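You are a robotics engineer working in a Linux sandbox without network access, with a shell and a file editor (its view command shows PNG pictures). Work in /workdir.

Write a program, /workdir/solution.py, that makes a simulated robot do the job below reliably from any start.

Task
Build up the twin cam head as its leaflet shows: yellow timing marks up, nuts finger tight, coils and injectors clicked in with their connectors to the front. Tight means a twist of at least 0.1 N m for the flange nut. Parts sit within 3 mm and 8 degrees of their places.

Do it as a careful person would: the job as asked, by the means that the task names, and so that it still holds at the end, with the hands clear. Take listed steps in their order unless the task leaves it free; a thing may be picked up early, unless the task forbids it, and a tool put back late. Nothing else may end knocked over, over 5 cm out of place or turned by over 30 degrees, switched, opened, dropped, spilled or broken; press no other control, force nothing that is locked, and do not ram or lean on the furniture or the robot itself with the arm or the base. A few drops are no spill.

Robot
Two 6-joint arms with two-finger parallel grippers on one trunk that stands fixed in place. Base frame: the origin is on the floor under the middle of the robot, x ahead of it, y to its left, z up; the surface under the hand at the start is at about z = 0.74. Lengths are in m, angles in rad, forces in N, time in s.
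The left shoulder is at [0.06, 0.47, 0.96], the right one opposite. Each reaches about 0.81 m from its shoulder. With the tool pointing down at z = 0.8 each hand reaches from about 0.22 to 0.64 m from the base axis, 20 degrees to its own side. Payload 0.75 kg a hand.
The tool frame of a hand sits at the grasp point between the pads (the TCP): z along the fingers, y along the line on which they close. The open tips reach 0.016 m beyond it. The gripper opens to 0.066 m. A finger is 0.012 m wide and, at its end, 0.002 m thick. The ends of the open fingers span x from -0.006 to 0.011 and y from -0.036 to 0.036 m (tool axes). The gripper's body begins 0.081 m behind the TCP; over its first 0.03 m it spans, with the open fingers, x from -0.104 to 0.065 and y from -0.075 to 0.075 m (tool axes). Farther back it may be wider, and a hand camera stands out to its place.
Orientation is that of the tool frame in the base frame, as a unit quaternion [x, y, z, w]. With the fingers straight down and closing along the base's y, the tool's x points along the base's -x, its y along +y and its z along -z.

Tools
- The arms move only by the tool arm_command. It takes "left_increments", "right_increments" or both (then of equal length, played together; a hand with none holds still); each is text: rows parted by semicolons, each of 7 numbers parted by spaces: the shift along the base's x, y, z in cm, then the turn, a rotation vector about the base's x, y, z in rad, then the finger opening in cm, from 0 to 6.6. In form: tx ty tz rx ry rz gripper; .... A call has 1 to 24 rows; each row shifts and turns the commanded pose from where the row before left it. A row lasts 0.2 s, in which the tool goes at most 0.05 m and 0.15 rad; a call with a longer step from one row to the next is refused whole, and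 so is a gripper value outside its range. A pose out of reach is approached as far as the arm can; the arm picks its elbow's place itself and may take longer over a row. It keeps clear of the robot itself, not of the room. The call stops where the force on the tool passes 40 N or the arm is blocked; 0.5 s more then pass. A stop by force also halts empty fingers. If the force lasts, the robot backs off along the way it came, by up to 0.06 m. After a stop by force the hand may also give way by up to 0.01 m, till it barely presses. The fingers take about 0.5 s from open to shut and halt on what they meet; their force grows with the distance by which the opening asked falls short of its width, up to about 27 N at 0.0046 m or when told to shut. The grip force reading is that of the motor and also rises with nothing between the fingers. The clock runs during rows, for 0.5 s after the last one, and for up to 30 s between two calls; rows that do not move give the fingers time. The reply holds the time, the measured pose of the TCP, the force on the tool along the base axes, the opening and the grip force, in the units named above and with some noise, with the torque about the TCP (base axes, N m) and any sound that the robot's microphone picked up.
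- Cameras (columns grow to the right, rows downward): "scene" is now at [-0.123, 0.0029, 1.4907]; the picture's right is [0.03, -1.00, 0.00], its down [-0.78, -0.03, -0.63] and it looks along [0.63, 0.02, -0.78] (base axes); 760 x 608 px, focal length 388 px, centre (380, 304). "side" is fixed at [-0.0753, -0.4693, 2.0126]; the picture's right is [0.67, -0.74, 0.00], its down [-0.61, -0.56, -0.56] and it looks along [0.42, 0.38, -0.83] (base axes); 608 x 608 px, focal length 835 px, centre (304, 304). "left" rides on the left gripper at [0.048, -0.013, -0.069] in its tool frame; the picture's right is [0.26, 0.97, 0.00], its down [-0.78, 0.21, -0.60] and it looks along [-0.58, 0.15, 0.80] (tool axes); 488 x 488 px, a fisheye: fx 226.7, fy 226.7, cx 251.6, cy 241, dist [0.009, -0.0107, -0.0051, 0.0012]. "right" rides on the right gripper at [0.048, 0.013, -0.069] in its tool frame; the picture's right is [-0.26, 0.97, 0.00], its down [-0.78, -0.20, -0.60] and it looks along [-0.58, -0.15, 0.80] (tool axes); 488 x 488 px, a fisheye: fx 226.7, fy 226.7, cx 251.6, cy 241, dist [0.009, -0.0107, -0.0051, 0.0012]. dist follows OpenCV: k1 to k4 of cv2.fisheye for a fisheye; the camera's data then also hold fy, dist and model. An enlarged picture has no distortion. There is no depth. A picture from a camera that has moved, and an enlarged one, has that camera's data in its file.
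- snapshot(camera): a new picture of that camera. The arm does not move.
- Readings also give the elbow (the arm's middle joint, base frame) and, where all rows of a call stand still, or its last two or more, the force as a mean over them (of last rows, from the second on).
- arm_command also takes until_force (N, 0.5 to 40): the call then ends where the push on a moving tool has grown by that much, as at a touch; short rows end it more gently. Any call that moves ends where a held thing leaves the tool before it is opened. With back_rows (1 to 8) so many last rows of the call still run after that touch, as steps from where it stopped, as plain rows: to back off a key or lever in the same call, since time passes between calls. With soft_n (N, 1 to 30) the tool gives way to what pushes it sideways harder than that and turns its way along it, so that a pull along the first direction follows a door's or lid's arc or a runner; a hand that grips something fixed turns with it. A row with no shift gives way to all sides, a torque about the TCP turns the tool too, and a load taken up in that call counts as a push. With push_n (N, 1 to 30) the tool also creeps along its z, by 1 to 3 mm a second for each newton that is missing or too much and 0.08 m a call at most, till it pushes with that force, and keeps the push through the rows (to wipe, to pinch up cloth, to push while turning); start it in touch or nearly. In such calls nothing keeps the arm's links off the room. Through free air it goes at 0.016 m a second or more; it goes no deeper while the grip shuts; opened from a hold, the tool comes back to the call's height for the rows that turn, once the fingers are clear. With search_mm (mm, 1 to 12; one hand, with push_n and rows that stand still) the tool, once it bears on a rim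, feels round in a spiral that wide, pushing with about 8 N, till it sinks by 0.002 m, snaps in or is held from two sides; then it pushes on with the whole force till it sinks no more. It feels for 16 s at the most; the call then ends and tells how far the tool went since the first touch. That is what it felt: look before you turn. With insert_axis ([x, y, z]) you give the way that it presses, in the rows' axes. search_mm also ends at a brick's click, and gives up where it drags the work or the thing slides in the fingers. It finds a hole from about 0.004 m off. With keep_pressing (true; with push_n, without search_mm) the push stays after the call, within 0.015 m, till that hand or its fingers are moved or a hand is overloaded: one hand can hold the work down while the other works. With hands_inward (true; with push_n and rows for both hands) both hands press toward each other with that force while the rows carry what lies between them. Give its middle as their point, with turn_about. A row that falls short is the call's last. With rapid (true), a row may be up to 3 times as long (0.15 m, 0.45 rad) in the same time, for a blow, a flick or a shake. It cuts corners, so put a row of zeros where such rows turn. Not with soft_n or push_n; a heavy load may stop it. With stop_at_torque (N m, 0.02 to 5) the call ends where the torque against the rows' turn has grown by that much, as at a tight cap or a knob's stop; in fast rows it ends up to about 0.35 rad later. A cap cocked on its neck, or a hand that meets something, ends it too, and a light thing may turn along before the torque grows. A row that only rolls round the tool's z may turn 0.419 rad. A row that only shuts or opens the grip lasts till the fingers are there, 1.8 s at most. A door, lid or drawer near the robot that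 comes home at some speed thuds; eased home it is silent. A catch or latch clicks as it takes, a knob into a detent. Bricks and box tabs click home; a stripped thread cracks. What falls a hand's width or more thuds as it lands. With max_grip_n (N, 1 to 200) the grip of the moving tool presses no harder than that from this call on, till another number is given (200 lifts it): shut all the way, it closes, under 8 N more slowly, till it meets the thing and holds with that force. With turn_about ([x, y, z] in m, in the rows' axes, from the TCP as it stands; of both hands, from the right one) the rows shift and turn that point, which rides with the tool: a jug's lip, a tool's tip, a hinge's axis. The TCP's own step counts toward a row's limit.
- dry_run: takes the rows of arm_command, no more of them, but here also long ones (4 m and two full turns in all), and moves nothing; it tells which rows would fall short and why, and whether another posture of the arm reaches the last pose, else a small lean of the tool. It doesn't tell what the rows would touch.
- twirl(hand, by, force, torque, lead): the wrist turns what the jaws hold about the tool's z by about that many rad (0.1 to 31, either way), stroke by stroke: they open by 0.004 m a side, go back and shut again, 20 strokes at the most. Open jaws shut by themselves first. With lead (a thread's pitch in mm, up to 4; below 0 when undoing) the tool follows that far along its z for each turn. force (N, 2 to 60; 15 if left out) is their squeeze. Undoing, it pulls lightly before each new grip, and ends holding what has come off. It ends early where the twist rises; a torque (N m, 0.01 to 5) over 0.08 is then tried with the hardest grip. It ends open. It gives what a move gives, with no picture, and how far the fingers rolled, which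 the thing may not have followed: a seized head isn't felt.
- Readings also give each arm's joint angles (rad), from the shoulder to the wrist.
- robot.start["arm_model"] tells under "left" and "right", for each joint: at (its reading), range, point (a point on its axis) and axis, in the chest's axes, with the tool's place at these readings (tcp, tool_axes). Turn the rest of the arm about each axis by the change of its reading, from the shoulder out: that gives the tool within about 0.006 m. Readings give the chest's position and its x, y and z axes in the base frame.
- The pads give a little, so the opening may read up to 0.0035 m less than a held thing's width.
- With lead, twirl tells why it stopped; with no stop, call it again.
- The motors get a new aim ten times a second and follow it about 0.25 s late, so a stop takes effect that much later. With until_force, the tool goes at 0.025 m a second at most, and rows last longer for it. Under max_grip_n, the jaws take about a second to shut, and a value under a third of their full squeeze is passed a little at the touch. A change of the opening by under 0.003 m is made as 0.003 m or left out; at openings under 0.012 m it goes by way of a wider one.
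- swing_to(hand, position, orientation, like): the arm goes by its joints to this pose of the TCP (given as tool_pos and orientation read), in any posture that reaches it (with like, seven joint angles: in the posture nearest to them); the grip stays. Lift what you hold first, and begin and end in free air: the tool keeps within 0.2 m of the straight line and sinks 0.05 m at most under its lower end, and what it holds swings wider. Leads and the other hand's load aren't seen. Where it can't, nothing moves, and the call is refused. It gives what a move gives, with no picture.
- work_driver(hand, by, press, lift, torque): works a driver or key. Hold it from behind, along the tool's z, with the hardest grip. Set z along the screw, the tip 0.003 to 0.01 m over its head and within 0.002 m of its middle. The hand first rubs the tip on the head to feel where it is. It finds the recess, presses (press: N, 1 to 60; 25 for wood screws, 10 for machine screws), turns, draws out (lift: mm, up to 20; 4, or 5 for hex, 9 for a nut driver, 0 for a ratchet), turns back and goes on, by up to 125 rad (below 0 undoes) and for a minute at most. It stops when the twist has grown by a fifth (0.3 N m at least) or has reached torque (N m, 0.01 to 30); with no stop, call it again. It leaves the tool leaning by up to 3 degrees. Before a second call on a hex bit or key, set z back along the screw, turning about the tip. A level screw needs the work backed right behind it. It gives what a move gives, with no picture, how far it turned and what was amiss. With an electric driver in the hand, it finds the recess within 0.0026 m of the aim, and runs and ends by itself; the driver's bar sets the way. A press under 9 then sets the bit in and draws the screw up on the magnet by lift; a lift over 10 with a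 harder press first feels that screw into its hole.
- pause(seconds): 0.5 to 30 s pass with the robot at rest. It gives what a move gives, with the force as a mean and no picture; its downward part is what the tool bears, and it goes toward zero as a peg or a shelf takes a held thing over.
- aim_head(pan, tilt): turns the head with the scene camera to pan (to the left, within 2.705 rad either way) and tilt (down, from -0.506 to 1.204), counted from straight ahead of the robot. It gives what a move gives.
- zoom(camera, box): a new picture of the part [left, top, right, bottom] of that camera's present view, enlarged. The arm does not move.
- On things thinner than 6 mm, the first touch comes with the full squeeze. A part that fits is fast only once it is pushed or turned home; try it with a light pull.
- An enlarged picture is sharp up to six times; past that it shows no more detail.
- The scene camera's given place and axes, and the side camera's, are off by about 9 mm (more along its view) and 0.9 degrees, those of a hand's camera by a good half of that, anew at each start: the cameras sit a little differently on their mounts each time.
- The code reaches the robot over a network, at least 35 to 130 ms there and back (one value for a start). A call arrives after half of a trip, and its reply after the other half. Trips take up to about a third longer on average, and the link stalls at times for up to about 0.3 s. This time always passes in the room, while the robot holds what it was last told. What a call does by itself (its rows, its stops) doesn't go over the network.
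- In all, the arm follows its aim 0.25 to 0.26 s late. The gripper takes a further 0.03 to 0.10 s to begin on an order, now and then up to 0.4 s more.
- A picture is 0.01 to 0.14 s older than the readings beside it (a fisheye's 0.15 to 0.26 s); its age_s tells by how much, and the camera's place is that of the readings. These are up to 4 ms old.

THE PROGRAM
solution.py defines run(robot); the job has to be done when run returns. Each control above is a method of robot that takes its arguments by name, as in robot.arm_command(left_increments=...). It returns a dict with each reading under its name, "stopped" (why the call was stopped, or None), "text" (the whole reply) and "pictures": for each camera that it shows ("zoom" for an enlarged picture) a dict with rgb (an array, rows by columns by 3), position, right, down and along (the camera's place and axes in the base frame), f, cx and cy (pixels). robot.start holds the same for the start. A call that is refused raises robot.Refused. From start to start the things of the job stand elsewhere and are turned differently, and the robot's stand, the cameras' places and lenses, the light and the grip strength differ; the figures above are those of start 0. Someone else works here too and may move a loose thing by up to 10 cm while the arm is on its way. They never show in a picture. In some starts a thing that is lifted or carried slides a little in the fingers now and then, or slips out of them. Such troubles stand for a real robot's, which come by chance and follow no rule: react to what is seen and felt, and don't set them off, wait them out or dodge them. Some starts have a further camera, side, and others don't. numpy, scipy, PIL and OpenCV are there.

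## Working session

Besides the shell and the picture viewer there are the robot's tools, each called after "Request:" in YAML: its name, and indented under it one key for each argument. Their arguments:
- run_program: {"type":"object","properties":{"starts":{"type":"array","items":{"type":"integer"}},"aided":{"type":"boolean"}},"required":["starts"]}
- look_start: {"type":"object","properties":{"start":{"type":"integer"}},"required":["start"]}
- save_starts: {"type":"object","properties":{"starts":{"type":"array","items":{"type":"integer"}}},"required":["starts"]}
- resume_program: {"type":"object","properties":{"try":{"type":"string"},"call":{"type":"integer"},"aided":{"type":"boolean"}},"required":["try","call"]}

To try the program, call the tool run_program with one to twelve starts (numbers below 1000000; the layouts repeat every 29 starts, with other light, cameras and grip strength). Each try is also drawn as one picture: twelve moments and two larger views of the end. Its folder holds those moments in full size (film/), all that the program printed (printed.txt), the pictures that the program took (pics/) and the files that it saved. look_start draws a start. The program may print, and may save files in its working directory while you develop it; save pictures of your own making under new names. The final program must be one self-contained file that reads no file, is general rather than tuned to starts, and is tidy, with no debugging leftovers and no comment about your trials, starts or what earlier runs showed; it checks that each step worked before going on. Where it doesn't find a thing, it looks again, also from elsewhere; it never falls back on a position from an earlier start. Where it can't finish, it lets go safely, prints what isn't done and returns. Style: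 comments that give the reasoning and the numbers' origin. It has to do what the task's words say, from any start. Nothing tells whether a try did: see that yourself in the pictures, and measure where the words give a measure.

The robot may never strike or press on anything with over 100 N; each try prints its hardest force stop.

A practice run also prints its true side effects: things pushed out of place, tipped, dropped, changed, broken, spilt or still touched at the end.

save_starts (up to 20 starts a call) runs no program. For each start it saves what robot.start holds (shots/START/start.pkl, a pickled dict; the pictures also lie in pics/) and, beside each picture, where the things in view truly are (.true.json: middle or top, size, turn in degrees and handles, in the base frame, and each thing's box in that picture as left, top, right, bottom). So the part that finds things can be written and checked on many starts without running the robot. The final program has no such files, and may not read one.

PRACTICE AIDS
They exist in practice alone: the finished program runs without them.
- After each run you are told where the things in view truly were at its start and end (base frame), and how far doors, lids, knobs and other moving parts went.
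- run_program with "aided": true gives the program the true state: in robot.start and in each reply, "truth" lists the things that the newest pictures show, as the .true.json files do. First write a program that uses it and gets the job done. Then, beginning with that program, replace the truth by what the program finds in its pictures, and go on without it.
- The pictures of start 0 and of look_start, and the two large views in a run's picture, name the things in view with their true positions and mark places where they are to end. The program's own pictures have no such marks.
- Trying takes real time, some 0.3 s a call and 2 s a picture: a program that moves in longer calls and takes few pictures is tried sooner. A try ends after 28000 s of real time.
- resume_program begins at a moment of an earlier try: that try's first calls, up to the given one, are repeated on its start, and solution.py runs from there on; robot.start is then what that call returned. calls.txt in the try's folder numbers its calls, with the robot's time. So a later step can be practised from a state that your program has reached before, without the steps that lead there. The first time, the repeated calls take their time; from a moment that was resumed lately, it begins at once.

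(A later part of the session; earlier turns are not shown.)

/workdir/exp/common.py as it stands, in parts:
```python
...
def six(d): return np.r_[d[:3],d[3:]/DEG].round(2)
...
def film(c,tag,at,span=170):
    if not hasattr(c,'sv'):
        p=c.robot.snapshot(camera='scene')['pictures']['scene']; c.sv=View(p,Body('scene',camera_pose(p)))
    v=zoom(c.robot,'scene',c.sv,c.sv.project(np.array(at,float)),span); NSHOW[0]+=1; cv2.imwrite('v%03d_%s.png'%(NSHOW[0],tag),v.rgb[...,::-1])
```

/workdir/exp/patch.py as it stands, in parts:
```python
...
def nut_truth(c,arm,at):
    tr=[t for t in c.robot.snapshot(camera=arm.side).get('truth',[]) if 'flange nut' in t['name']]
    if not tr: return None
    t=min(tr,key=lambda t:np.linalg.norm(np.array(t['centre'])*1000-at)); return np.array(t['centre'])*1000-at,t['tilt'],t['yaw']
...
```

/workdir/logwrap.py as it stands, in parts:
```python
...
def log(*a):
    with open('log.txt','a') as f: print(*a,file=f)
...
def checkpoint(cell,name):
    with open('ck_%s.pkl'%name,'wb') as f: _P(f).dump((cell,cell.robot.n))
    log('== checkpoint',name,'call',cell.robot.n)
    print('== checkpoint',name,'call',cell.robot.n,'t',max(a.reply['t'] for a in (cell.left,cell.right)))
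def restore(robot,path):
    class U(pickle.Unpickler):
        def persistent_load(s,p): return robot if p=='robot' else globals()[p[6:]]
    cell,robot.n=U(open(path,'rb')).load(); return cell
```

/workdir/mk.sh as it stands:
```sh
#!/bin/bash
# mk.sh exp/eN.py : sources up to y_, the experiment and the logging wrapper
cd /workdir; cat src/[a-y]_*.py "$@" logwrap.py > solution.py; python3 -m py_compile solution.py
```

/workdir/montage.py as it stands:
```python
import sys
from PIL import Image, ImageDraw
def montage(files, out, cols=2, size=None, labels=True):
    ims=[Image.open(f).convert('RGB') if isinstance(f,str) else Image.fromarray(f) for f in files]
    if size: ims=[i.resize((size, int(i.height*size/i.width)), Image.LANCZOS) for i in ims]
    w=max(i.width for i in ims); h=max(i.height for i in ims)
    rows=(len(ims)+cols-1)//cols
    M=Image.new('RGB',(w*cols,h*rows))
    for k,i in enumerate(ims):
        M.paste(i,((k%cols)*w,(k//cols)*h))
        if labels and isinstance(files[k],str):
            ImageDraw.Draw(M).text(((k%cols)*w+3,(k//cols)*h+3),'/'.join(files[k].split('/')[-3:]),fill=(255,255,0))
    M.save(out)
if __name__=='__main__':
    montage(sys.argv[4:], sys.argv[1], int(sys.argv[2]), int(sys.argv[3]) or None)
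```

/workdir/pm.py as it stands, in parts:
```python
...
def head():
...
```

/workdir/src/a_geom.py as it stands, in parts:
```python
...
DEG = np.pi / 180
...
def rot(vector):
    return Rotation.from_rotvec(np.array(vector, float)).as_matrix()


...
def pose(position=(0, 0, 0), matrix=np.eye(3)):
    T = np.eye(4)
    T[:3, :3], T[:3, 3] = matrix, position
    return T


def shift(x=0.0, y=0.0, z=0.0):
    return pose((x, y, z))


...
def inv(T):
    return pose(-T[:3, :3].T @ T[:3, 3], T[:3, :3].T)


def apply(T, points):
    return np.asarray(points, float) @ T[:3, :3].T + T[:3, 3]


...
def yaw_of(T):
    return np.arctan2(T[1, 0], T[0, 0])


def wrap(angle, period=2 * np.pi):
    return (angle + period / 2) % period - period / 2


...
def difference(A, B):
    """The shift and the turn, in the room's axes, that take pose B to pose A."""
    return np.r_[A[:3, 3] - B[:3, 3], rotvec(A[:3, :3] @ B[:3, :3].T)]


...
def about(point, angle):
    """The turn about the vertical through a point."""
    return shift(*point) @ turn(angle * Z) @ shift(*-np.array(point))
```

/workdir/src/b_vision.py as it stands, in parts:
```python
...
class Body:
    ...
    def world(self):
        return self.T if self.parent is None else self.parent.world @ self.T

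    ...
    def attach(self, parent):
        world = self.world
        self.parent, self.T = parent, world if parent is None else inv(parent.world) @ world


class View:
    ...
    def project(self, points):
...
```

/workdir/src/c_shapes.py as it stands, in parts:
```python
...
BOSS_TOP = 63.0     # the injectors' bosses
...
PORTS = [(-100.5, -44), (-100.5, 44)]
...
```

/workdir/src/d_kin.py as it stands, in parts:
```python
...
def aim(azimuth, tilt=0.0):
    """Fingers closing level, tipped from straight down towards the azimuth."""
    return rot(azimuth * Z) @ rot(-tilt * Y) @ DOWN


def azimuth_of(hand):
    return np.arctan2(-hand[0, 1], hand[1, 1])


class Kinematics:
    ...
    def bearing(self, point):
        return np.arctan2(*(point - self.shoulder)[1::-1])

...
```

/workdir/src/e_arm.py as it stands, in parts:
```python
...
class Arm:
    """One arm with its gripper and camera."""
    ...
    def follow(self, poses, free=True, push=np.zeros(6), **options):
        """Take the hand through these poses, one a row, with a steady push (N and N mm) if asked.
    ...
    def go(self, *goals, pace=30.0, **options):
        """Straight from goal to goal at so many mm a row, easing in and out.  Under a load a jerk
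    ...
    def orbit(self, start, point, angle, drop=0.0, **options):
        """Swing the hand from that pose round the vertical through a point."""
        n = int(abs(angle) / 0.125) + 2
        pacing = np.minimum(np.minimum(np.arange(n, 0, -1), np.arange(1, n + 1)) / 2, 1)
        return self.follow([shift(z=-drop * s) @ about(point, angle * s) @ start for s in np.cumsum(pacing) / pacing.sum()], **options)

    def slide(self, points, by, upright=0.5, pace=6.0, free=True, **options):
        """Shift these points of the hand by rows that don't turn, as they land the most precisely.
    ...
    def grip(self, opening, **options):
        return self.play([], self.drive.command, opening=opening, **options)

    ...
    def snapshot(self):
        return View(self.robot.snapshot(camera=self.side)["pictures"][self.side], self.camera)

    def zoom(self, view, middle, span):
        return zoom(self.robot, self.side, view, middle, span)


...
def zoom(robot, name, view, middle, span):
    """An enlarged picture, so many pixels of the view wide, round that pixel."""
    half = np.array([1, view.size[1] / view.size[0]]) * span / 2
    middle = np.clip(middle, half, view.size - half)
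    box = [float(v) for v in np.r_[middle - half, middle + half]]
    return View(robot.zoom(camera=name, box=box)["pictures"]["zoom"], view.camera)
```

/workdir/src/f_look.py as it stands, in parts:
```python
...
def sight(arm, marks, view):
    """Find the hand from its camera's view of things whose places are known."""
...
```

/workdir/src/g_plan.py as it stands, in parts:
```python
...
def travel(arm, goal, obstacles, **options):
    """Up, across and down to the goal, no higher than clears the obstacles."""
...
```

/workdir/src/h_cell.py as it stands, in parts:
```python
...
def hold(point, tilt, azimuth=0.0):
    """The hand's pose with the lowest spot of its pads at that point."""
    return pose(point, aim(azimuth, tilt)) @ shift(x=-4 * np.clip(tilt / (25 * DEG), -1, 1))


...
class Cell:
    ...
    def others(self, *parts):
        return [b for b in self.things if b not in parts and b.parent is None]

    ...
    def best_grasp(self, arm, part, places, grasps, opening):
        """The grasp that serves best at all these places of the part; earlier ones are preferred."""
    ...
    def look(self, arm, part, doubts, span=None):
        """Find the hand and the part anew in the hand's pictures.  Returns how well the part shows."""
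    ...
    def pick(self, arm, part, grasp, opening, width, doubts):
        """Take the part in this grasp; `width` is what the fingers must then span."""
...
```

Request:
resume_program:
  try: "029_start1"
  call: 440
  aided: true

```text
start 1: the program ran to its end; ended at 789 s after 50 calls; force stops 0; side effects: twin nut3 is still touched; picture: runs/033_start1/film.png
truly, at the start (base frame, m): bucket tappet middle [0.525, 0.325, 0.755], turned -90.0 degrees; bucket tappet middle [0.525, 0.377, 0.755], turned -90.0 degrees; bucket tappet middle [0.525, 0.429, 0.755], turned -90.0 degrees; bucket tappet middle [0.525, 0.481, 0.755], turned -90.0 degrees; bucket tappet middle [0.581, 0.325, 0.755], turned -90.0 degrees; bucket tappet middle [0.581, 0.377, 0.755], turned -90.0 degrees; bucket tappet middle [0.581, 0.429, 0.755], turned -90.0 degrees; bucket tappet middle [0.581, 0.481, 0.755], turned -90.0 degrees; blue banded camshaft middle [0.619, -0.18, 0.773], turned -90.0 degrees; red banded camshaft middle [0.683, -0.18, 0.773], turned -90.0 degrees; bearing bridge middle [0.557, -0.137, 0.749], turned 0.0 degrees; bearing bridge middle [0.431, -0.155, 0.749], turned -35.0 degrees; flange nut middle [0.543, -0.244, 0.746], turned -82.0 degrees; flange nut middle [0.621, -0.342, 0.746], turned -93.0 degrees; flange nut middle [0.541, -0.296, 0.746], turned -99.0 degrees; flange nut middle [0.37, -0.285, 0.746], turned -67.0 degrees
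truly, at the end (base frame, m): bucket tappet middle [0.55, 0.063, 0.823], turned -90.0 degrees; bucket tappet middle [0.55, 0.099, 0.823], turned 180.0 degrees; bucket tappet middle [0.55, 0.151, 0.823], turned -120.0 degrees; bucket tappet middle [0.55, 0.187, 0.823], turned -165.0 degrees; bucket tappet middle [0.64, 0.063, 0.823], turned -75.0 degrees; bucket tappet middle [0.64, 0.099, 0.823], turned 180.0 degrees; bucket tappet middle [0.64, 0.151, 0.823], turned -150.0 degrees; bucket tappet middle [0.64, 0.187, 0.823], turned -104.0 degrees; blue banded camshaft middle [0.55, 0.131, 0.85], turned -90.0 degrees; red banded camshaft middle [0.64, 0.131, 0.85], turned -90.0 degrees; bearing bridge middle [0.595, 0.22, 0.859], turned 90.0 degrees; bearing bridge middle [0.595, 0.03, 0.859], turned 90.0 degrees; flange nut middle [0.543, -0.244, 0.746], turned -82.0 degrees; flange nut middle [0.621, -0.342, 0.746], turned -93.0 degrees; flange nut middle [0.541, -0.296, 0.746], turned -99.0 degrees; flange nut middle [0.665, 0.03, 0.882], turned -67.0 degrees
== checkpoint staged call 464 t 757.3
== checkpoint over call 478 t 780.6
== checkpoint on call 490 t 788.0
```

```bash
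cd /workdir && cat runs/033_start1/log.txt | cut -c1-220; ls runs/033_start1/*.png
```

```text
 relocated [ 370. -285.  740.    0.    0.   23.]
 grasp nut right merit 0.86 tool [ 0.  0. -1.] [0.  0.  3.5]
  look nut marks 0.88 part 0.45 [ 0.19 -0.05 -0.    0.01  0.04  0.02]
the nut is not where it was
 relocated [ 370. -285.  740.    0.    0.   23.]
 grasp nut right merit 0.86 tool [ 0.  0. -1.] [0.  0.  3.5]
  look nut marks 0.83 part 0.49 [ 0.17  0.44  0.08 -0.01  0.01 -1.13]
  at [ 0.55  0.47  0.48 -0.04  0.04  0.34]
  grip 12.200000000000001 [ 0.47  0.5   0.23 -0.01  0.09  0.24]
  lifted [ 0.14 -0.   24.29 -0.21  0.26 -0.16] [-0.1 -0.5 -3.9] None
  look nut marks None part 0.55 [ 0.67 -0.47 -0.42 -0.88 -3.77 -0.77]
   lower [-3.01 -2.59  2.93] 2.8
   lower [-2.71 -2.27  1.28] 3.9
   lower [-1.97 -1.21  1.18] 5.9
== checkpoint staged call 464
merits [np.float64(-1.21), -9.0, np.float64(-1.21), np.float64(0.78), np.float64(-1.44), np.float64(0.79)]
  look nut marks 0.7 part 0.59 [-2.07 -1.23 -0.    0.01  0.02  3.34]
  at [ 0.01 -1.12  1.18 -1.02 -0.12 -0.12]
  grip 12.200000000000001 [-0.09 -1.44  1.01 -1.03 -0.13 -0.26]
  lifted [-0.83 -2.   27.05 -1.51  0.12 -0.11] [ 2.6 -8.9 -5.6] None
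q [ 1.31  0.94  1.28 -1.11  1.04  2.01]
q [ 0.62  1.01  0.67  0.03  0.54 -0.05]
  look nut marks 0.72 part 0.65 [ 0.32  0.23 -0.25  0.12 -0.07 -0.23]
 go miss [ 0.42 -1.55  2.11 -0.4  -0.03  0.02]
 go miss [ 1.57  0.36  3.1   0.36 -0.61 -0.11]
== checkpoint over call 478
poised [-0.15 -0.43  2.99]
down [-0.06 -0.28  0.61] [10.3 -7.4 -0.9] (array([ 0.,  0., 17.]), 0, -67.0)
down [-0.02 -0.4  -1.63] [10.8 -8.6  0.7] (array([ 0.,  0., 14.]), 0, -67.0)
down [ 0.13 -0.36 -1.74] [ 5.1 -3.5  5.3] (array([ 0.,  0., 14.]), 0, -67.0)
  look nut marks 0.64 part 0.64 [ 0.19  0.02 -0.09  0.    0.8  -0.08]
seen [ 0.33 -0.62  7.59  0.07 -0.51 -0.24]
== checkpoint on call 490
runs/033_start1/film.png
runs/033_start1/v001_nut.png
runs/033_start1/v002_nut.png
runs/033_start1/v003_nut.png
runs/033_start1/v004_nut.png
runs/033_start1/v005_nut.png
runs/033_start1/v006_nut.png
runs/033_start1/v007_on.png
```

```bash
cd /workdir && python3 montage.py tmp/m.png 2 800 runs/033_start1/v001_nut.png runs/033_start1/v003_nut.png runs/033_start1/v004_nut.png runs/033_start1/v006_nut.png
```

```text
(no output)
```

View /workdir/tmp/m.png

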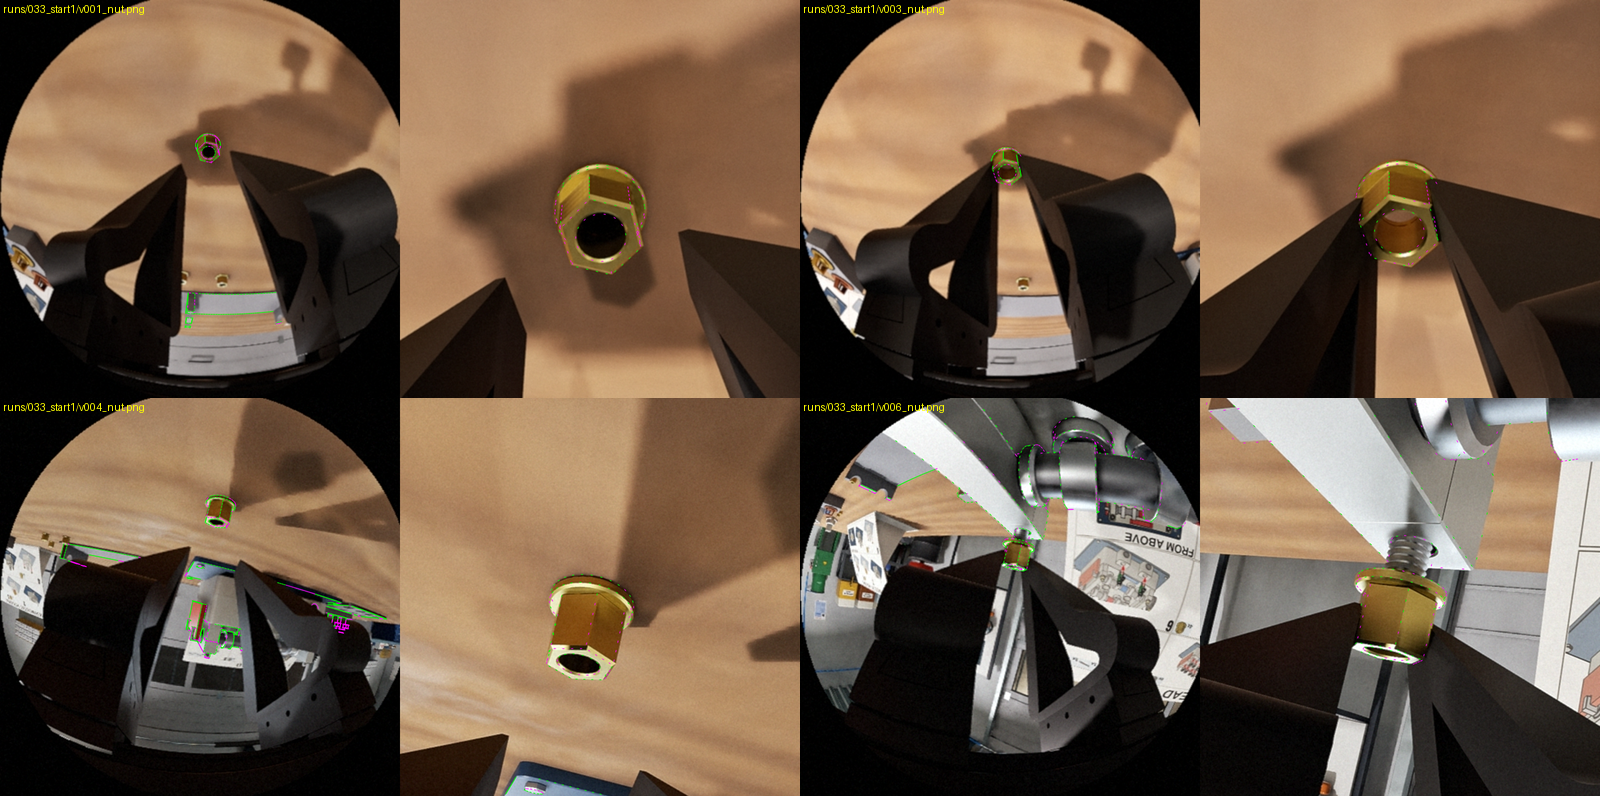

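```bash
cd /workdir && cat > exp/e15.py <<'EOF'
def nut_grasp(tilt): return hold((2*tilt/(56*DEG),0,4.5),tilt)
def experiment(robot):
    c=restore(robot,'/workdir/runs/033_start1/ck_on.pkl'); W=c.W; L,R=c.left,c.right; head=c.head
    s=W['n0']; seat=head.T@shift(70,-95,128); ax=seat[:3,3].copy(); mid=L.kinematics.bearing(ax)
    sweep_=45*DEG; gl=nut_grasp(55*DEG)
    L.held=None; s.attach(None); s.T=pose(ax+7.5*Z,rot(yaw_of(s.T)*Z))
    def measure():
        c.look(L,s,[.3,.3,1,.003,.003,.2]); s.T=pose((*ax[:2],s.T[2,3]),rot(yaw_of(s.T)*Z))
        log('   nut z %.2f yaw %.1f'%(s.T[2,3]-ax[2],yaw_of(s.T)/DEG),nut_truth(c,L,ax),'t',L.reply['t'])
    bias=np.zeros(3)
    for k in range(16):
        H=L.hand.T.copy(); a=wrap(mid-sweep_/2-azimuth_of(H))
        ok=L.orbit(H,ax,a,drop=-a/(2*np.pi)*1.25,free=False,opening=0,push=np.array([0,0,-1.,0,0,0]))
        s.T=shift(z=a/(2*np.pi)*1.25)@about(ax,a)@s.T
        log(k,'turn w %.1f'%L.width,'end',six(difference(L.hand.T,about(ax,a)@H)),L.force,L.reply['stopped'],'q',L.q,'t',L.reply['t'])
        goal=pose(s.T[:3,3],rot((mid+sweep_/2)*Z))@gl
        L.orbit(shift(*bias)@about(ax,-sweep_)@goal,ax,sweep_,opening=28)
        m=difference(L.hand.T,goal); bias-=0.5*m[:3]
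        n=robot.n
        for j in range(3):
            if np.linalg.norm((goal-L.hand.T)[:3,3])<1.8: break
            L.slide(np.zeros(3),(goal-L.hand.T)[:3,3],upright=1)
        log('   back',six(m),'slides',robot.n-n,six(difference(L.hand.T,goal))[:3],'q',L.q,'t',L.reply['t'])
        if k<4 or k%4==3: measure()
    checkpoint(c,'turned')
EOF
./mk.sh exp/common.py exp/patch.py exp/e15.py
```

```text
(no output)
```

Request:
resume_program:
  try: "033_start1"
  call: 490
  aided: true

```text
start 1: the program ran to its end; ended at 894 s after 55 calls; force stops 0; side effects: none; picture: runs/034_start1/film.png
truly, at the start (base frame, m): bucket tappet middle [0.525, 0.325, 0.755], turned -90.0 degrees; bucket tappet middle [0.525, 0.377, 0.755], turned -90.0 degrees; bucket tappet middle [0.525, 0.429, 0.755], turned -90.0 degrees; bucket tappet middle [0.525, 0.481, 0.755], turned -90.0 degrees; bucket tappet middle [0.581, 0.325, 0.755], turned -90.0 degrees; bucket tappet middle [0.581, 0.377, 0.755], turned -90.0 degrees; bucket tappet middle [0.581, 0.429, 0.755], turned -90.0 degrees; bucket tappet middle [0.581, 0.481, 0.755], turned -90.0 degrees; blue banded camshaft middle [0.619, -0.18, 0.773], turned -90.0 degrees; red banded camshaft middle [0.683, -0.18, 0.773], turned -90.0 degrees; bearing bridge middle [0.557, -0.137, 0.749], turned 0.0 degrees; bearing bridge middle [0.431, -0.155, 0.749], turned -35.0 degrees; flange nut middle [0.543, -0.244, 0.746], turned -82.0 degrees; flange nut middle [0.621, -0.342, 0.746], turned -93.0 degrees; flange nut middle [0.541, -0.296, 0.746], turned -99.0 degrees; flange nut middle [0.37, -0.285, 0.746], turned -67.0 degrees
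truly, at the end (base frame, m): bucket tappet middle [0.55, 0.063, 0.823], turned -90.0 degrees; bucket tappet middle [0.55, 0.099, 0.823], turned 180.0 degrees; bucket tappet middle [0.55, 0.151, 0.823], turned -120.0 degrees; bucket tappet middle [0.55, 0.187, 0.823], turned -165.0 degrees; bucket tappet middle [0.64, 0.063, 0.823], turned -75.0 degrees; bucket tappet middle [0.64, 0.099, 0.823], turned 180.0 degrees; bucket tappet middle [0.64, 0.151, 0.823], turned -150.0 degrees; blue banded camshaft middle [0.55, 0.131, 0.85], turned -90.0 degrees; red banded camshaft middle [0.64, 0.131, 0.85], turned -90.0 degrees; bearing bridge middle [0.595, 0.22, 0.859], turned 90.0 degrees; bearing bridge middle [0.595, 0.03, 0.859], turned 90.0 degrees; flange nut middle [0.543, -0.244, 0.746], turned -82.0 degrees; flange nut middle [0.621, -0.342, 0.746], turned -93.0 degrees; flange nut middle [0.541, -0.296, 0.746], turned -99.0 degrees; flange nut middle [0.665, 0.03, 0.879], turned 90.0 degrees; ignition coil middle [0.649, 0.325, 0.796], turned -90.0 degrees
== checkpoint turned call 545 t 892.8
```

```bash
cd /workdir && cat runs/034_start1/log.txt | cut -c1-220
```

```text
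0 turn w 12.2 end [-0.09  0.19 -0.21  0.35 -0.24 -0.36] [-12.    4.4   2.5] None q [ 0.52  1.15  0.45  0.6   0.77 -0.8 ] t 791.1
   back [-0.3   0.57 -1.76  0.12  0.4  -0.21] slides 1 [ 0.68 -0.02 -0.85] q [ 0.73  1.11  0.56 -0.66  0.68  0.81] t 795.3
  look nut marks 0.61 part 0.62 [ 0.16 -0.09  0.35  0.01  0.02  0.08]
   nut z 7.77 yaw -58.5 (array([ 0.,  0., 14.]), 0, -89.0) t 795.3
1 turn w 12.2 end [-0.43 -0.49  0.11  0.33 -0.27 -0.3 ] [-14.7   6.3   3.4] None q [ 0.52  1.13  0.53  0.65  0.7  -0.87] t 799.2
   back [ 0.37 -0.52  0.49 -0.08 -0.12 -0.09] slides 0 [ 0.37 -0.52  0.49] q [ 0.74  1.11  0.57 -0.69  0.68  0.84] t 802.2
  look nut marks 0.61 part 0.63 [  0.27  -0.01  -0.02   0.02   0.04 -15.1 ]
   nut z 7.60 yaw -118.3 (array([ 0.,  0., 14.]), 0, -149.0) t 802.2
2 turn w 12.2 end [ 0.3   0.05  0.1   0.27 -0.44 -0.12] [-11.4   4.2   2.7] None q [ 0.52  1.1   0.58  0.68  0.66 -0.91] t 806.1
   back [ 1.35 -0.1   1.93 -0.29 -0.07  0.  ] slides 1 [0.66 0.63 0.85] q [ 0.74  1.11  0.56 -0.67  0.69  0.83] t 810.3
  look nut marks 0.62 part 0.63 [  0.13   0.26  -0.07  -0.03   0.01 -13.9 ]
   nut z 7.38 yaw -177.1 (array([ 0.,  0., 14.]), 0, 152.0) t 810.3
3 turn w 12.2 end [-1.06 -0.44 -0.07  0.37 -0.55 -0.15] [-12.6   6.2   2.3] None q [ 0.52  1.11  0.56  0.66  0.68 -0.89] t 814.2
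   back [-0.14  0.4   0.71 -0.2  -0.13  0.21] slides 0 [-0.14  0.4   0.71] q [ 0.74  1.1   0.58 -0.7   0.67  0.85] t 817.3
  look nut marks 0.6 part 0.65 [ -0.13   0.23  -0.17  -0.03  -0.02 -17.  ]
   nut z 7.05 yaw 120.6 (array([ 0.,  0., 14.]), 0, 91.0) t 817.3
4 turn w 12.2 end [-0.23 -0.33 -0.28  0.17 -0.3  -0.01] [-12.5   6.2   2.7] None q [ 0.52  1.1   0.59  0.68  0.66 -0.91] t 821.2
   back [-0.51 -1.08 -0.34 -0.01  0.12 -0.03] slides 0 [-0.51 -1.08 -0.34] q [ 0.74  1.11  0.56 -0.69  0.68  0.83] t 824.2
5 turn w 12.2 end [ 1.3  -0.02  0.65  0.05 -0.39  0.11] [-8.7  2.3  0. ] None q [ 0.52  1.1   0.58  0.67  0.66 -0.9 ] t 827.2
   back [-0.9  -0.62 -0.17 -0.1  -0.14  0.03] slides 0 [-0.9  -0.62 -0.17] q [ 0.74  1.11  0.58 -0.7   0.67  0.85] t 830.2
6 turn w 12.2 end [ 0.95 -0.42  0.16  0.21 -0.21  0.03] [-10.4   3.3   1.3] None q [ 0.52  1.1   0.59  0.68  0.66 -0.91] t 833.2
   back [-0.01 -0.17  0.07 -0.26 -0.11  0.12] slides 0 [-0.01 -0.17  0.07] q [ 0.74  1.11  0.58 -0.7   0.67  0.85] t 836.2
7 turn w 12.2 end [-0.03  0.04  0.17  0.23 -0.27 -0.29] [-13.2   5.8   2.5] None q [ 0.52  1.1   0.58  0.69  0.67 -0.91] t 839.5
   back [-0.42  0.38  0.44 -0.17 -0.13 -0.01] slides 0 [-0.42  0.38  0.44] q [ 0.74  1.1   0.59 -0.7   0.67  0.85] t 842.5
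  look nut marks 0.64 part 0.56 [ 0.22 -0.21 -0.05  0.03  0.01  1.04]
   nut z 6.37 yaw -58.6 (array([ 0.,  0., 13.]), 0, -149.0) t 842.5
8 turn w 12.2 end [-0.22 -0.08 -0.02  0.23 -0.29 -0.15] [-12.5   5.7   2.1] None q [ 0.52  1.1   0.59  0.69  0.66 -0.91] t 846.3
   back [-0.8  -0.5   0.   -0.06 -0.12 -0.26] slides 0 [-0.8 -0.5  0. ] q [ 0.74  1.1   0.59 -0.7   0.67  0.85] t 849.4
9 turn w 12.2 end [ 0.25 -0.42  0.22  0.16 -0.64  0.16] [-7.7  2.8 -0.2] None q [ 0.52  1.09  0.61  0.69  0.64 -0.92] t 852.4
   back [-0.6   0.94 -0.1   0.08 -0.05  0.2 ] slides 0 [-0.6   0.94 -0.1 ] q [ 0.74  1.1   0.58 -0.7   0.68  0.85] t 855.4
10 turn w 12.2 end [-1.08 -0.7   0.37  0.23  0.02 -0.26] [-13.7   5.9   2.4] None q [ 0.52  1.1   0.58  0.68  0.67 -0.9 ] t 858.4
   back [-0.68  0.88  0.19  0.01  0.02  0.14] slides 0 [-0.68  0.88  0.19] q [ 0.74  1.1   0.59 -0.7   0.67  0.85] t 861.4
11 turn w 12.2 end [-1.08 -0.67 -0.07  0.22 -0.14 -0.16] [-11.6   4.3   3.4] None q [ 0.52  1.1   0.59  0.68  0.66 -0.91] t 864.4
   back [ 0.64  0.58 -0.45 -0.04 -0.16  0.11] slides 0 [ 0.64  0.58 -0.45] q [ 0.74  1.11  0.58 -0.7   0.67  0.85] t 867.8
  look nut marks 0.63 part 0.62 [-0.22  0.28 -0.24 -0.05 -0.02  2.51]
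   nut z 5.51 yaw 123.9 (array([ 0.,  0., 12.]), 0, -27.0) t 867.8
12 turn w 12.2 end [-1.23 -0.46 -0.19  0.45 -0.06 -0.23] [-12.8   5.6   2.3] None q [ 0.52  1.11  0.57  0.67  0.67 -0.9 ] t 871.7
   back [0.36 0.66 0.16 0.06 0.2  0.12] slides 0 [0.36 0.66 0.16] q [ 0.74  1.12  0.56 -0.68  0.69  0.83] t 874.7
13 turn w 12.2 end [-0.64 -0.33  0.54  0.01 -0.34 -0.09] [-12.6   5.4   2.2] None q [ 0.52  1.11  0.58  0.67  0.67 -0.9 ] t 877.7
   back [ 1.11  0.09  0.26 -0.17  0.06 -0.02] slides 0 [1.11 0.09 0.26] q [ 0.74  1.12  0.56 -0.68  0.68  0.83] t 880.7
14 turn w 12.2 end [-0.48 -0.53  0.24  0.55 -0.62 -0.3 ] [-13.7   5.    2.9] None q [ 0.52  1.12  0.56  0.66  0.68 -0.89] t 883.7
   back [ 1.23 -0.13 -0.1  -0.2  -0.18  0.23] slides 0 [ 1.23 -0.13 -0.1 ] q [ 0.74  1.12  0.56 -0.69  0.68  0.84] t 886.7
15 turn w 12.2 end [-0.68 -0.02 -0.02  0.17 -0.36 -0.2 ] [-10.3   2.6   1.3] None q [ 0.52  1.11  0.58  0.68  0.66 -0.91] t 889.7
   back [-0.29 -0.32 -0.39  0.   -0.04 -0.05] slides 0 [-0.29 -0.32 -0.39] q [ 0.74  1.11  0.57 -0.69  0.68  0.84] t 892.8
  look nut marks 0.64 part 0.65 [ 0.2  -0.26 -0.12  0.05  0.01 -2.56]
   nut z 4.76 yaw -59.1 (array([ 0.,  0., 11.]), 0, 90.0) t 892.8
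== checkpoint turned call 545
```

```bash
cd /workdir && cat > exp/e16.py <<'EOF'
def experiment(robot):
    c=restore(robot,'/workdir/runs/030_start1/ck_on.pkl'); W=c.W; L,R=c.left,c.right; head=c.head
    s=W['n0']; seat=head.T@shift(-70,95,128); ax=seat[:3,3].copy()
    L.held=None; s.attach(None); s.T=pose(ax+7.5*Z,rot(yaw_of(s.T)*Z)); L.grip(24)
    def measure():
        c.look(L,s,[.3,.3,1.5,.003,.003,.1]); s.T=pose((*ax[:2],s.T[2,3]),rot(yaw_of(s.T)*Z))
        log('   nut z %.2f yaw %.1f'%(s.T[2,3]-ax[2],yaw_of(s.T)/DEG),nut_truth(c,L,ax),'t',L.reply['t'])
    def back():
        goal=pose(s.T[:3,3],rot(60*DEG*Z))@hold((0,0,4.5),0); a=(60*DEG-azimuth_of(L.hand.T)+.1)%(2*np.pi)-.1
        L.orbit(about(ax,-a)@goal,ax,a,opening=26); L.slide(np.zeros(3),(goal-L.hand.T)[:3,3],upright=1)
    for k in range(11):
        back(); L.orbit(L.hand.T,ax,-np.pi,.62,free=False,opening=0,push=np.array([0,0,-1.,0,0,0])); s.T=shift(z=-.62)@about(ax,-np.pi)@s.T
        log(k,L.width)
    back(); measure(); checkpoint(c,'near')
    L.grip(0); H=L.hand.T.copy()
    L.orbit(H,ax,-120*DEG,.4,free=False)
    for a in range(124,250,4):
        L.follow([shift(z=-.5)@about(ax,-a*DEG)@H],free=False)
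        log(a,'%.1f'%(wrap(azimuth_of(H)-azimuth_of(L.hand.T)-np.pi)/DEG+180),'w %.1f'%L.width,'F',L.reply['left_grip_force'],'tz',L.reply['left_ft_torque'][2],nut_truth(c,L,ax)[2] if a%8==0 else '')
EOF
./mk.sh exp/common.py exp/patch.py exp/e16.py
```

```text
(no output)
```

Request:
resume_program:
  try: "030_start1"
  call: 483
  aided: true

```text
start 1: the program ran to its end; ended at 1011 s after 111 calls; force stops 0; side effects: twin nut3 is still touched; picture: runs/035_start1/film.png
truly, at the start (base frame, m): bucket tappet middle [0.525, 0.325, 0.755], turned -90.0 degrees; bucket tappet middle [0.525, 0.377, 0.755], turned -90.0 degrees; bucket tappet middle [0.525, 0.429, 0.755], turned -90.0 degrees; bucket tappet middle [0.525, 0.481, 0.755], turned -90.0 degrees; bucket tappet middle [0.581, 0.325, 0.755], turned -90.0 degrees; bucket tappet middle [0.581, 0.377, 0.755], turned -90.0 degrees; bucket tappet middle [0.581, 0.429, 0.755], turned -90.0 degrees; bucket tappet middle [0.581, 0.481, 0.755], turned -90.0 degrees; blue banded camshaft middle [0.619, -0.18, 0.773], turned -90.0 degrees; red banded camshaft middle [0.683, -0.18, 0.773], turned -90.0 degrees; bearing bridge middle [0.557, -0.137, 0.749], turned 0.0 degrees; bearing bridge middle [0.431, -0.155, 0.749], turned -35.0 degrees; flange nut middle [0.543, -0.244, 0.746], turned -82.0 degrees; flange nut middle [0.621, -0.342, 0.746], turned -93.0 degrees; flange nut middle [0.541, -0.296, 0.746], turned -99.0 degrees; flange nut middle [0.37, -0.285, 0.746], turned -67.0 degrees
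truly, at the end (base frame, m): bucket tappet middle [0.55, 0.063, 0.823], turned -90.0 degrees; bucket tappet middle [0.55, 0.099, 0.823], turned 180.0 degrees; bucket tappet middle [0.55, 0.151, 0.823], turned -120.0 degrees; bucket tappet middle [0.55, 0.187, 0.823], turned -165.0 degrees; bucket tappet middle [0.64, 0.063, 0.823], turned -75.0 degrees; bucket tappet middle [0.64, 0.099, 0.823], turned 180.0 degrees; bucket tappet middle [0.64, 0.151, 0.823], turned -150.0 degrees; bucket tappet middle [0.64, 0.187, 0.823], turned -104.0 degrees; blue banded camshaft middle [0.55, 0.131, 0.85], turned -90.0 degrees; red banded camshaft middle [0.64, 0.131, 0.85], turned -90.0 degrees; bearing bridge middle [0.595, 0.22, 0.859], turned 90.0 degrees; bearing bridge middle [0.595, 0.03, 0.859], turned 90.0 degrees; flange nut middle [0.543, -0.244, 0.746], turned -82.0 degrees; flange nut middle [0.621, -0.342, 0.746], turned -93.0 degrees; flange nut middle [0.541, -0.296, 0.746], turned -99.0 degrees; flange nut middle [0.525, 0.22, 0.875], turned 3.0 degrees
== checkpoint near call 544 t 963.9
```

```bash
cd /workdir && tail -n +11 runs/035_start1/log.txt | cut -c1-220
```

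```text
10 12.200000000000001
  look nut marks 0.7 part 0.56 [-0.07  0.59 -0.1  -0.1  -0.03 -0.39]
   nut z 0.58 yaw 179.2 (array([0., 0., 8.]), 0, -150.0) t 963.9
== checkpoint near call 544
124 123.3 w 12.2 F 33.5 tz 0.09 
128 127.6 w 12.2 F 33.1 tz 0.07 83.0
132 131.5 w 12.2 F 33.3 tz 0.08 
136 135.3 w 12.2 F 33.2 tz 0.08 75.0
140 139.5 w 12.2 F 33.0 tz 0.09 
144 143.6 w 12.2 F 33.5 tz 0.08 67.0
148 147.4 w 12.2 F 33.1 tz 0.13 
152 151.4 w 12.2 F 33.1 tz 0.11 59.0
156 155.4 w 12.2 F 32.8 tz 0.1 
160 159.6 w 12.2 F 33.2 tz 0.12 51.0
164 163.6 w 12.2 F 33.5 tz 0.09 
168 167.7 w 12.2 F 32.9 tz 0.11 43.0
172 171.3 w 12.2 F 33.2 tz 0.19 
176 175.1 w 12.2 F 33.3 tz 0.16 35.0
180 179.1 w 12.2 F 33.1 tz 0.23 
184 183.0 w 12.2 F 32.9 tz 0.33 29.0
188 187.1 w 12.2 F 33.3 tz 0.33 
192 191.1 w 12.6 F 33.5 tz 0.34 23.0
196 195.2 w 13.0 F 32.7 tz 0.34 
200 199.1 w 13.3 F 33.4 tz 0.22 22.0
204 203.2 w 13.3 F 32.8 tz 0.26 
208 207.3 w 13.3 F 33.1 tz 0.31 14.0
212 211.4 w 13.3 F 33.4 tz 0.3 
216 215.3 w 13.3 F 32.6 tz 0.26 8.0
220 219.5 w 13.7 F 33.4 tz 0.25 
224 223.5 w 13.7 F 33.5 tz 0.23 6.0
228 227.3 w 13.7 F 32.7 tz 0.24 
232 231.4 w 14.0 F 32.8 tz 0.24 4.0
236 235.6 w 14.0 F 33.1 tz 0.17 
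240 239.4 w 14.0 F 32.8 tz 0.15 3.0
244 243.7 w 14.0 F 33.1 tz 0.15 
248 248.0 w 13.7 F 32.7 tz 0.07 3.0
```

```bash
cd /workdir
cat > exp/e17.py <<'EOF'
def experiment(robot):
    c=restore(robot,'/workdir/runs/029_start1/ck_bridges.pkl'); W=c.W; L,R=c.left,c.right; head=c.head
    s=W['i0']; c.marks.remove(s); seat=head.T@shift(*PORTS[0],BOSS_TOP+45)
    gl,m=c.best_grasp(L,s,[s.T,seat],[hold((0,0,-27),t*DEG) for t in (10,15,20,25,30,35)],30)
    c.pick(L,s,gl,32,17.4,[1.5,1.5,1,.02,.02,.05])
    L.go(shift(z=25)@L.hand.T,pace=8)
    c.look(L,s,[1,.5,1,.03,.03,.03],span=250)
    travel(L,shift(z=45)@seat@inv(s.T),c.others())
    c.look(L,s,[1,.5,1,.03,.03,.03],span=200)
    film(c,'inj',s.world[:3,3]-30*Z,70)
    checkpoint(c,'inj')
    v=L.snapshot(); z=L.zoom(v,v.project(apply(s.world,(0,0,-50))),100)
    pickle.dump((z.rgb,z.f,z.centre,inv(s.world)@L.camera.world),open('inj.pkl','wb'))
    travel(R,pose((400,20,880),aim(55*DEG,60*DEG)),c.others()); v=R.snapshot(); f=sight(R,c.marks,v); z=R.zoom(v,v.project(apply(s.world,(0,0,-35))),110)
    pickle.dump((z.rgb,z.f,z.centre,inv(s.world)@R.camera.world),open('injR.pkl','wb'))
EOF
./mk.sh exp/common.py exp/patch.py exp/e17.py
```

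```text
(no output)
```

Request:
resume_program:
  try: "029_start1"
  call: 440
  aided: true

```text
start 1: the program ran to its end; ended at 748 s after 20 calls; force stops 0; side effects: twin injector1 is still touched; picture: runs/036_start1/film.png
truly, at the start (base frame, m): bucket tappet middle [0.525, 0.325, 0.755], turned -90.0 degrees; bucket tappet middle [0.525, 0.377, 0.755], turned -90.0 degrees; bucket tappet middle [0.525, 0.429, 0.755], turned -90.0 degrees; bucket tappet middle [0.525, 0.481, 0.755], turned -90.0 degrees; bucket tappet middle [0.581, 0.325, 0.755], turned -90.0 degrees; bucket tappet middle [0.581, 0.377, 0.755], turned -90.0 degrees; bucket tappet middle [0.581, 0.429, 0.755], turned -90.0 degrees; bucket tappet middle [0.581, 0.481, 0.755], turned -90.0 degrees; blue banded camshaft middle [0.619, -0.18, 0.773], turned -90.0 degrees; red banded camshaft middle [0.683, -0.18, 0.773], turned -90.0 degrees; bearing bridge middle [0.557, -0.137, 0.749], turned 0.0 degrees; bearing bridge middle [0.431, -0.155, 0.749], turned -35.0 degrees; flange nut middle [0.543, -0.244, 0.746], turned -82.0 degrees; flange nut middle [0.621, -0.342, 0.746], turned -93.0 degrees; flange nut middle [0.541, -0.296, 0.746], turned -99.0 degrees; flange nut middle [0.37, -0.285, 0.746], turned -67.0 degrees
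truly, at the end (base frame, m): bucket tappet middle [0.55, 0.063, 0.823], turned -90.0 degrees; bucket tappet middle [0.55, 0.099, 0.823], turned 180.0 degrees; bucket tappet middle [0.55, 0.151, 0.823], turned -120.0 degrees; bucket tappet middle [0.55, 0.187, 0.823], turned -165.0 degrees; bucket tappet middle [0.64, 0.063, 0.823], turned -75.0 degrees; bucket tappet middle [0.64, 0.099, 0.823], turned 180.0 degrees; bucket tappet middle [0.64, 0.151, 0.823], turned -150.0 degrees; blue banded camshaft middle [0.55, 0.129, 0.85], turned -90.0 degrees; red banded camshaft middle [0.64, 0.131, 0.85], turned -90.0 degrees; bearing bridge middle [0.595, 0.22, 0.859], turned 90.0 degrees; bearing bridge middle [0.595, 0.03, 0.859], turned 90.0 degrees; flange nut middle [0.543, -0.244, 0.746], turned -82.0 degrees; flange nut middle [0.621, -0.342, 0.746], turned -93.0 degrees; flange nut middle [0.541, -0.296, 0.746], turned -99.0 degrees; flange nut middle [0.37, -0.285, 0.746], turned -67.0 degrees; ignition coil middle [0.649, 0.325, 0.796], turned -90.0 degrees
== checkpoint inj call 458 t 746.1
Traceback (most recent call last):
  File "solution.py", line 1510, in run
    try: experiment(Logged(robot))
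         ~~~~~~~~~~^^^^^^^^^^^^^^^
  File "solution.py", line 1487, in experiment
    travel(R,pose((400,20,880),aim(55*DEG,60*DEG)),c.others()); v=R.snapshot(); f=sight(R,c.marks,v); z=R.zoom(v,v.project(apply(s.world,(0,0,-35))),110)
    ~~~~~~^^^^^^^^^^^^^^^^^^^^^^^^^^^^^^^^^^^^^^^^^^^^^^^^^^^^
  File "solution.py", line 1182, in travel
    return arm.go(*stops, goal, **options)
           ~~~~~~^^^^^^^^^^^^^^^^^^^^^^^^^
  File "solution.py", line 963, in go
    return self.follow(poses, **options)
           ~~~~~~~~~~~^^^^^^^^^^^^^^^^^^
  File "solution.py", line 939, in follow
    raise Trouble(f"the {self.side} arm does not reach {T[:3, 3].round()}")
<run_path>.Trouble: the right arm does not reach [379. -67. 891.]
```

```bash
cd /workdir && cat runs/036_start1/log.txt | cut -c1-220; ls runs/036_start1/*.png runs/036_start1/pics
```

```text
 grasp inj left merit 0.93 tool [ 0.17  0.   -0.98] [  1.58   0.   -26.72]
  look inj marks 0.66 part 0.71 [-0.42 -0.23  0.69 -0.28  0.67  0.74]
  at [ 0.97  0.17  1.16 -0.18 -0.19  0.19]
  grip 16.6 [ 0.97  0.94  1.17  0.05 -0.19  0.11]
  lifted [ 1.27  0.93 27.68  0.07 -0.12  0.03] [-0.1  0.  -4.3] None
  look inj marks 0.75 part 0.66 [ 0.33  0.09 -0.28 -0.31  1.06  0.6 ]
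  look inj marks 0.68 part 0.63 [ 0.22 -0.01 -0.47  0.03  0.43  0.56]
== checkpoint inj call 458
runs/036_start1/film.png
runs/036_start1/v001_inj.png
runs/036_start1/v002_inj.png
runs/036_start1/v003_inj.png
runs/036_start1/v004_inj.png

runs/036_start1/pics:
498_left.json
498_left.png
499_zoom.json
499_zoom.png
508_left.json
508_left.png
509_zoom.json
509_zoom.png
512_left.json
512_left.png
513_zoom.json
513_zoom.png
514_zoom.json
514_zoom.png
515_left.json
515_left.png
516_zoom.json
516_zoom.png
```

```bash
cd /workdir && python3 montage.py tmp/m.png 2 800 runs/036_start1/v001_inj.png runs/036_start1/v003_inj.png runs/036_start1/v004_inj.png runs/036_start1/pics/516_zoom.png
```

```text
(no output)
```

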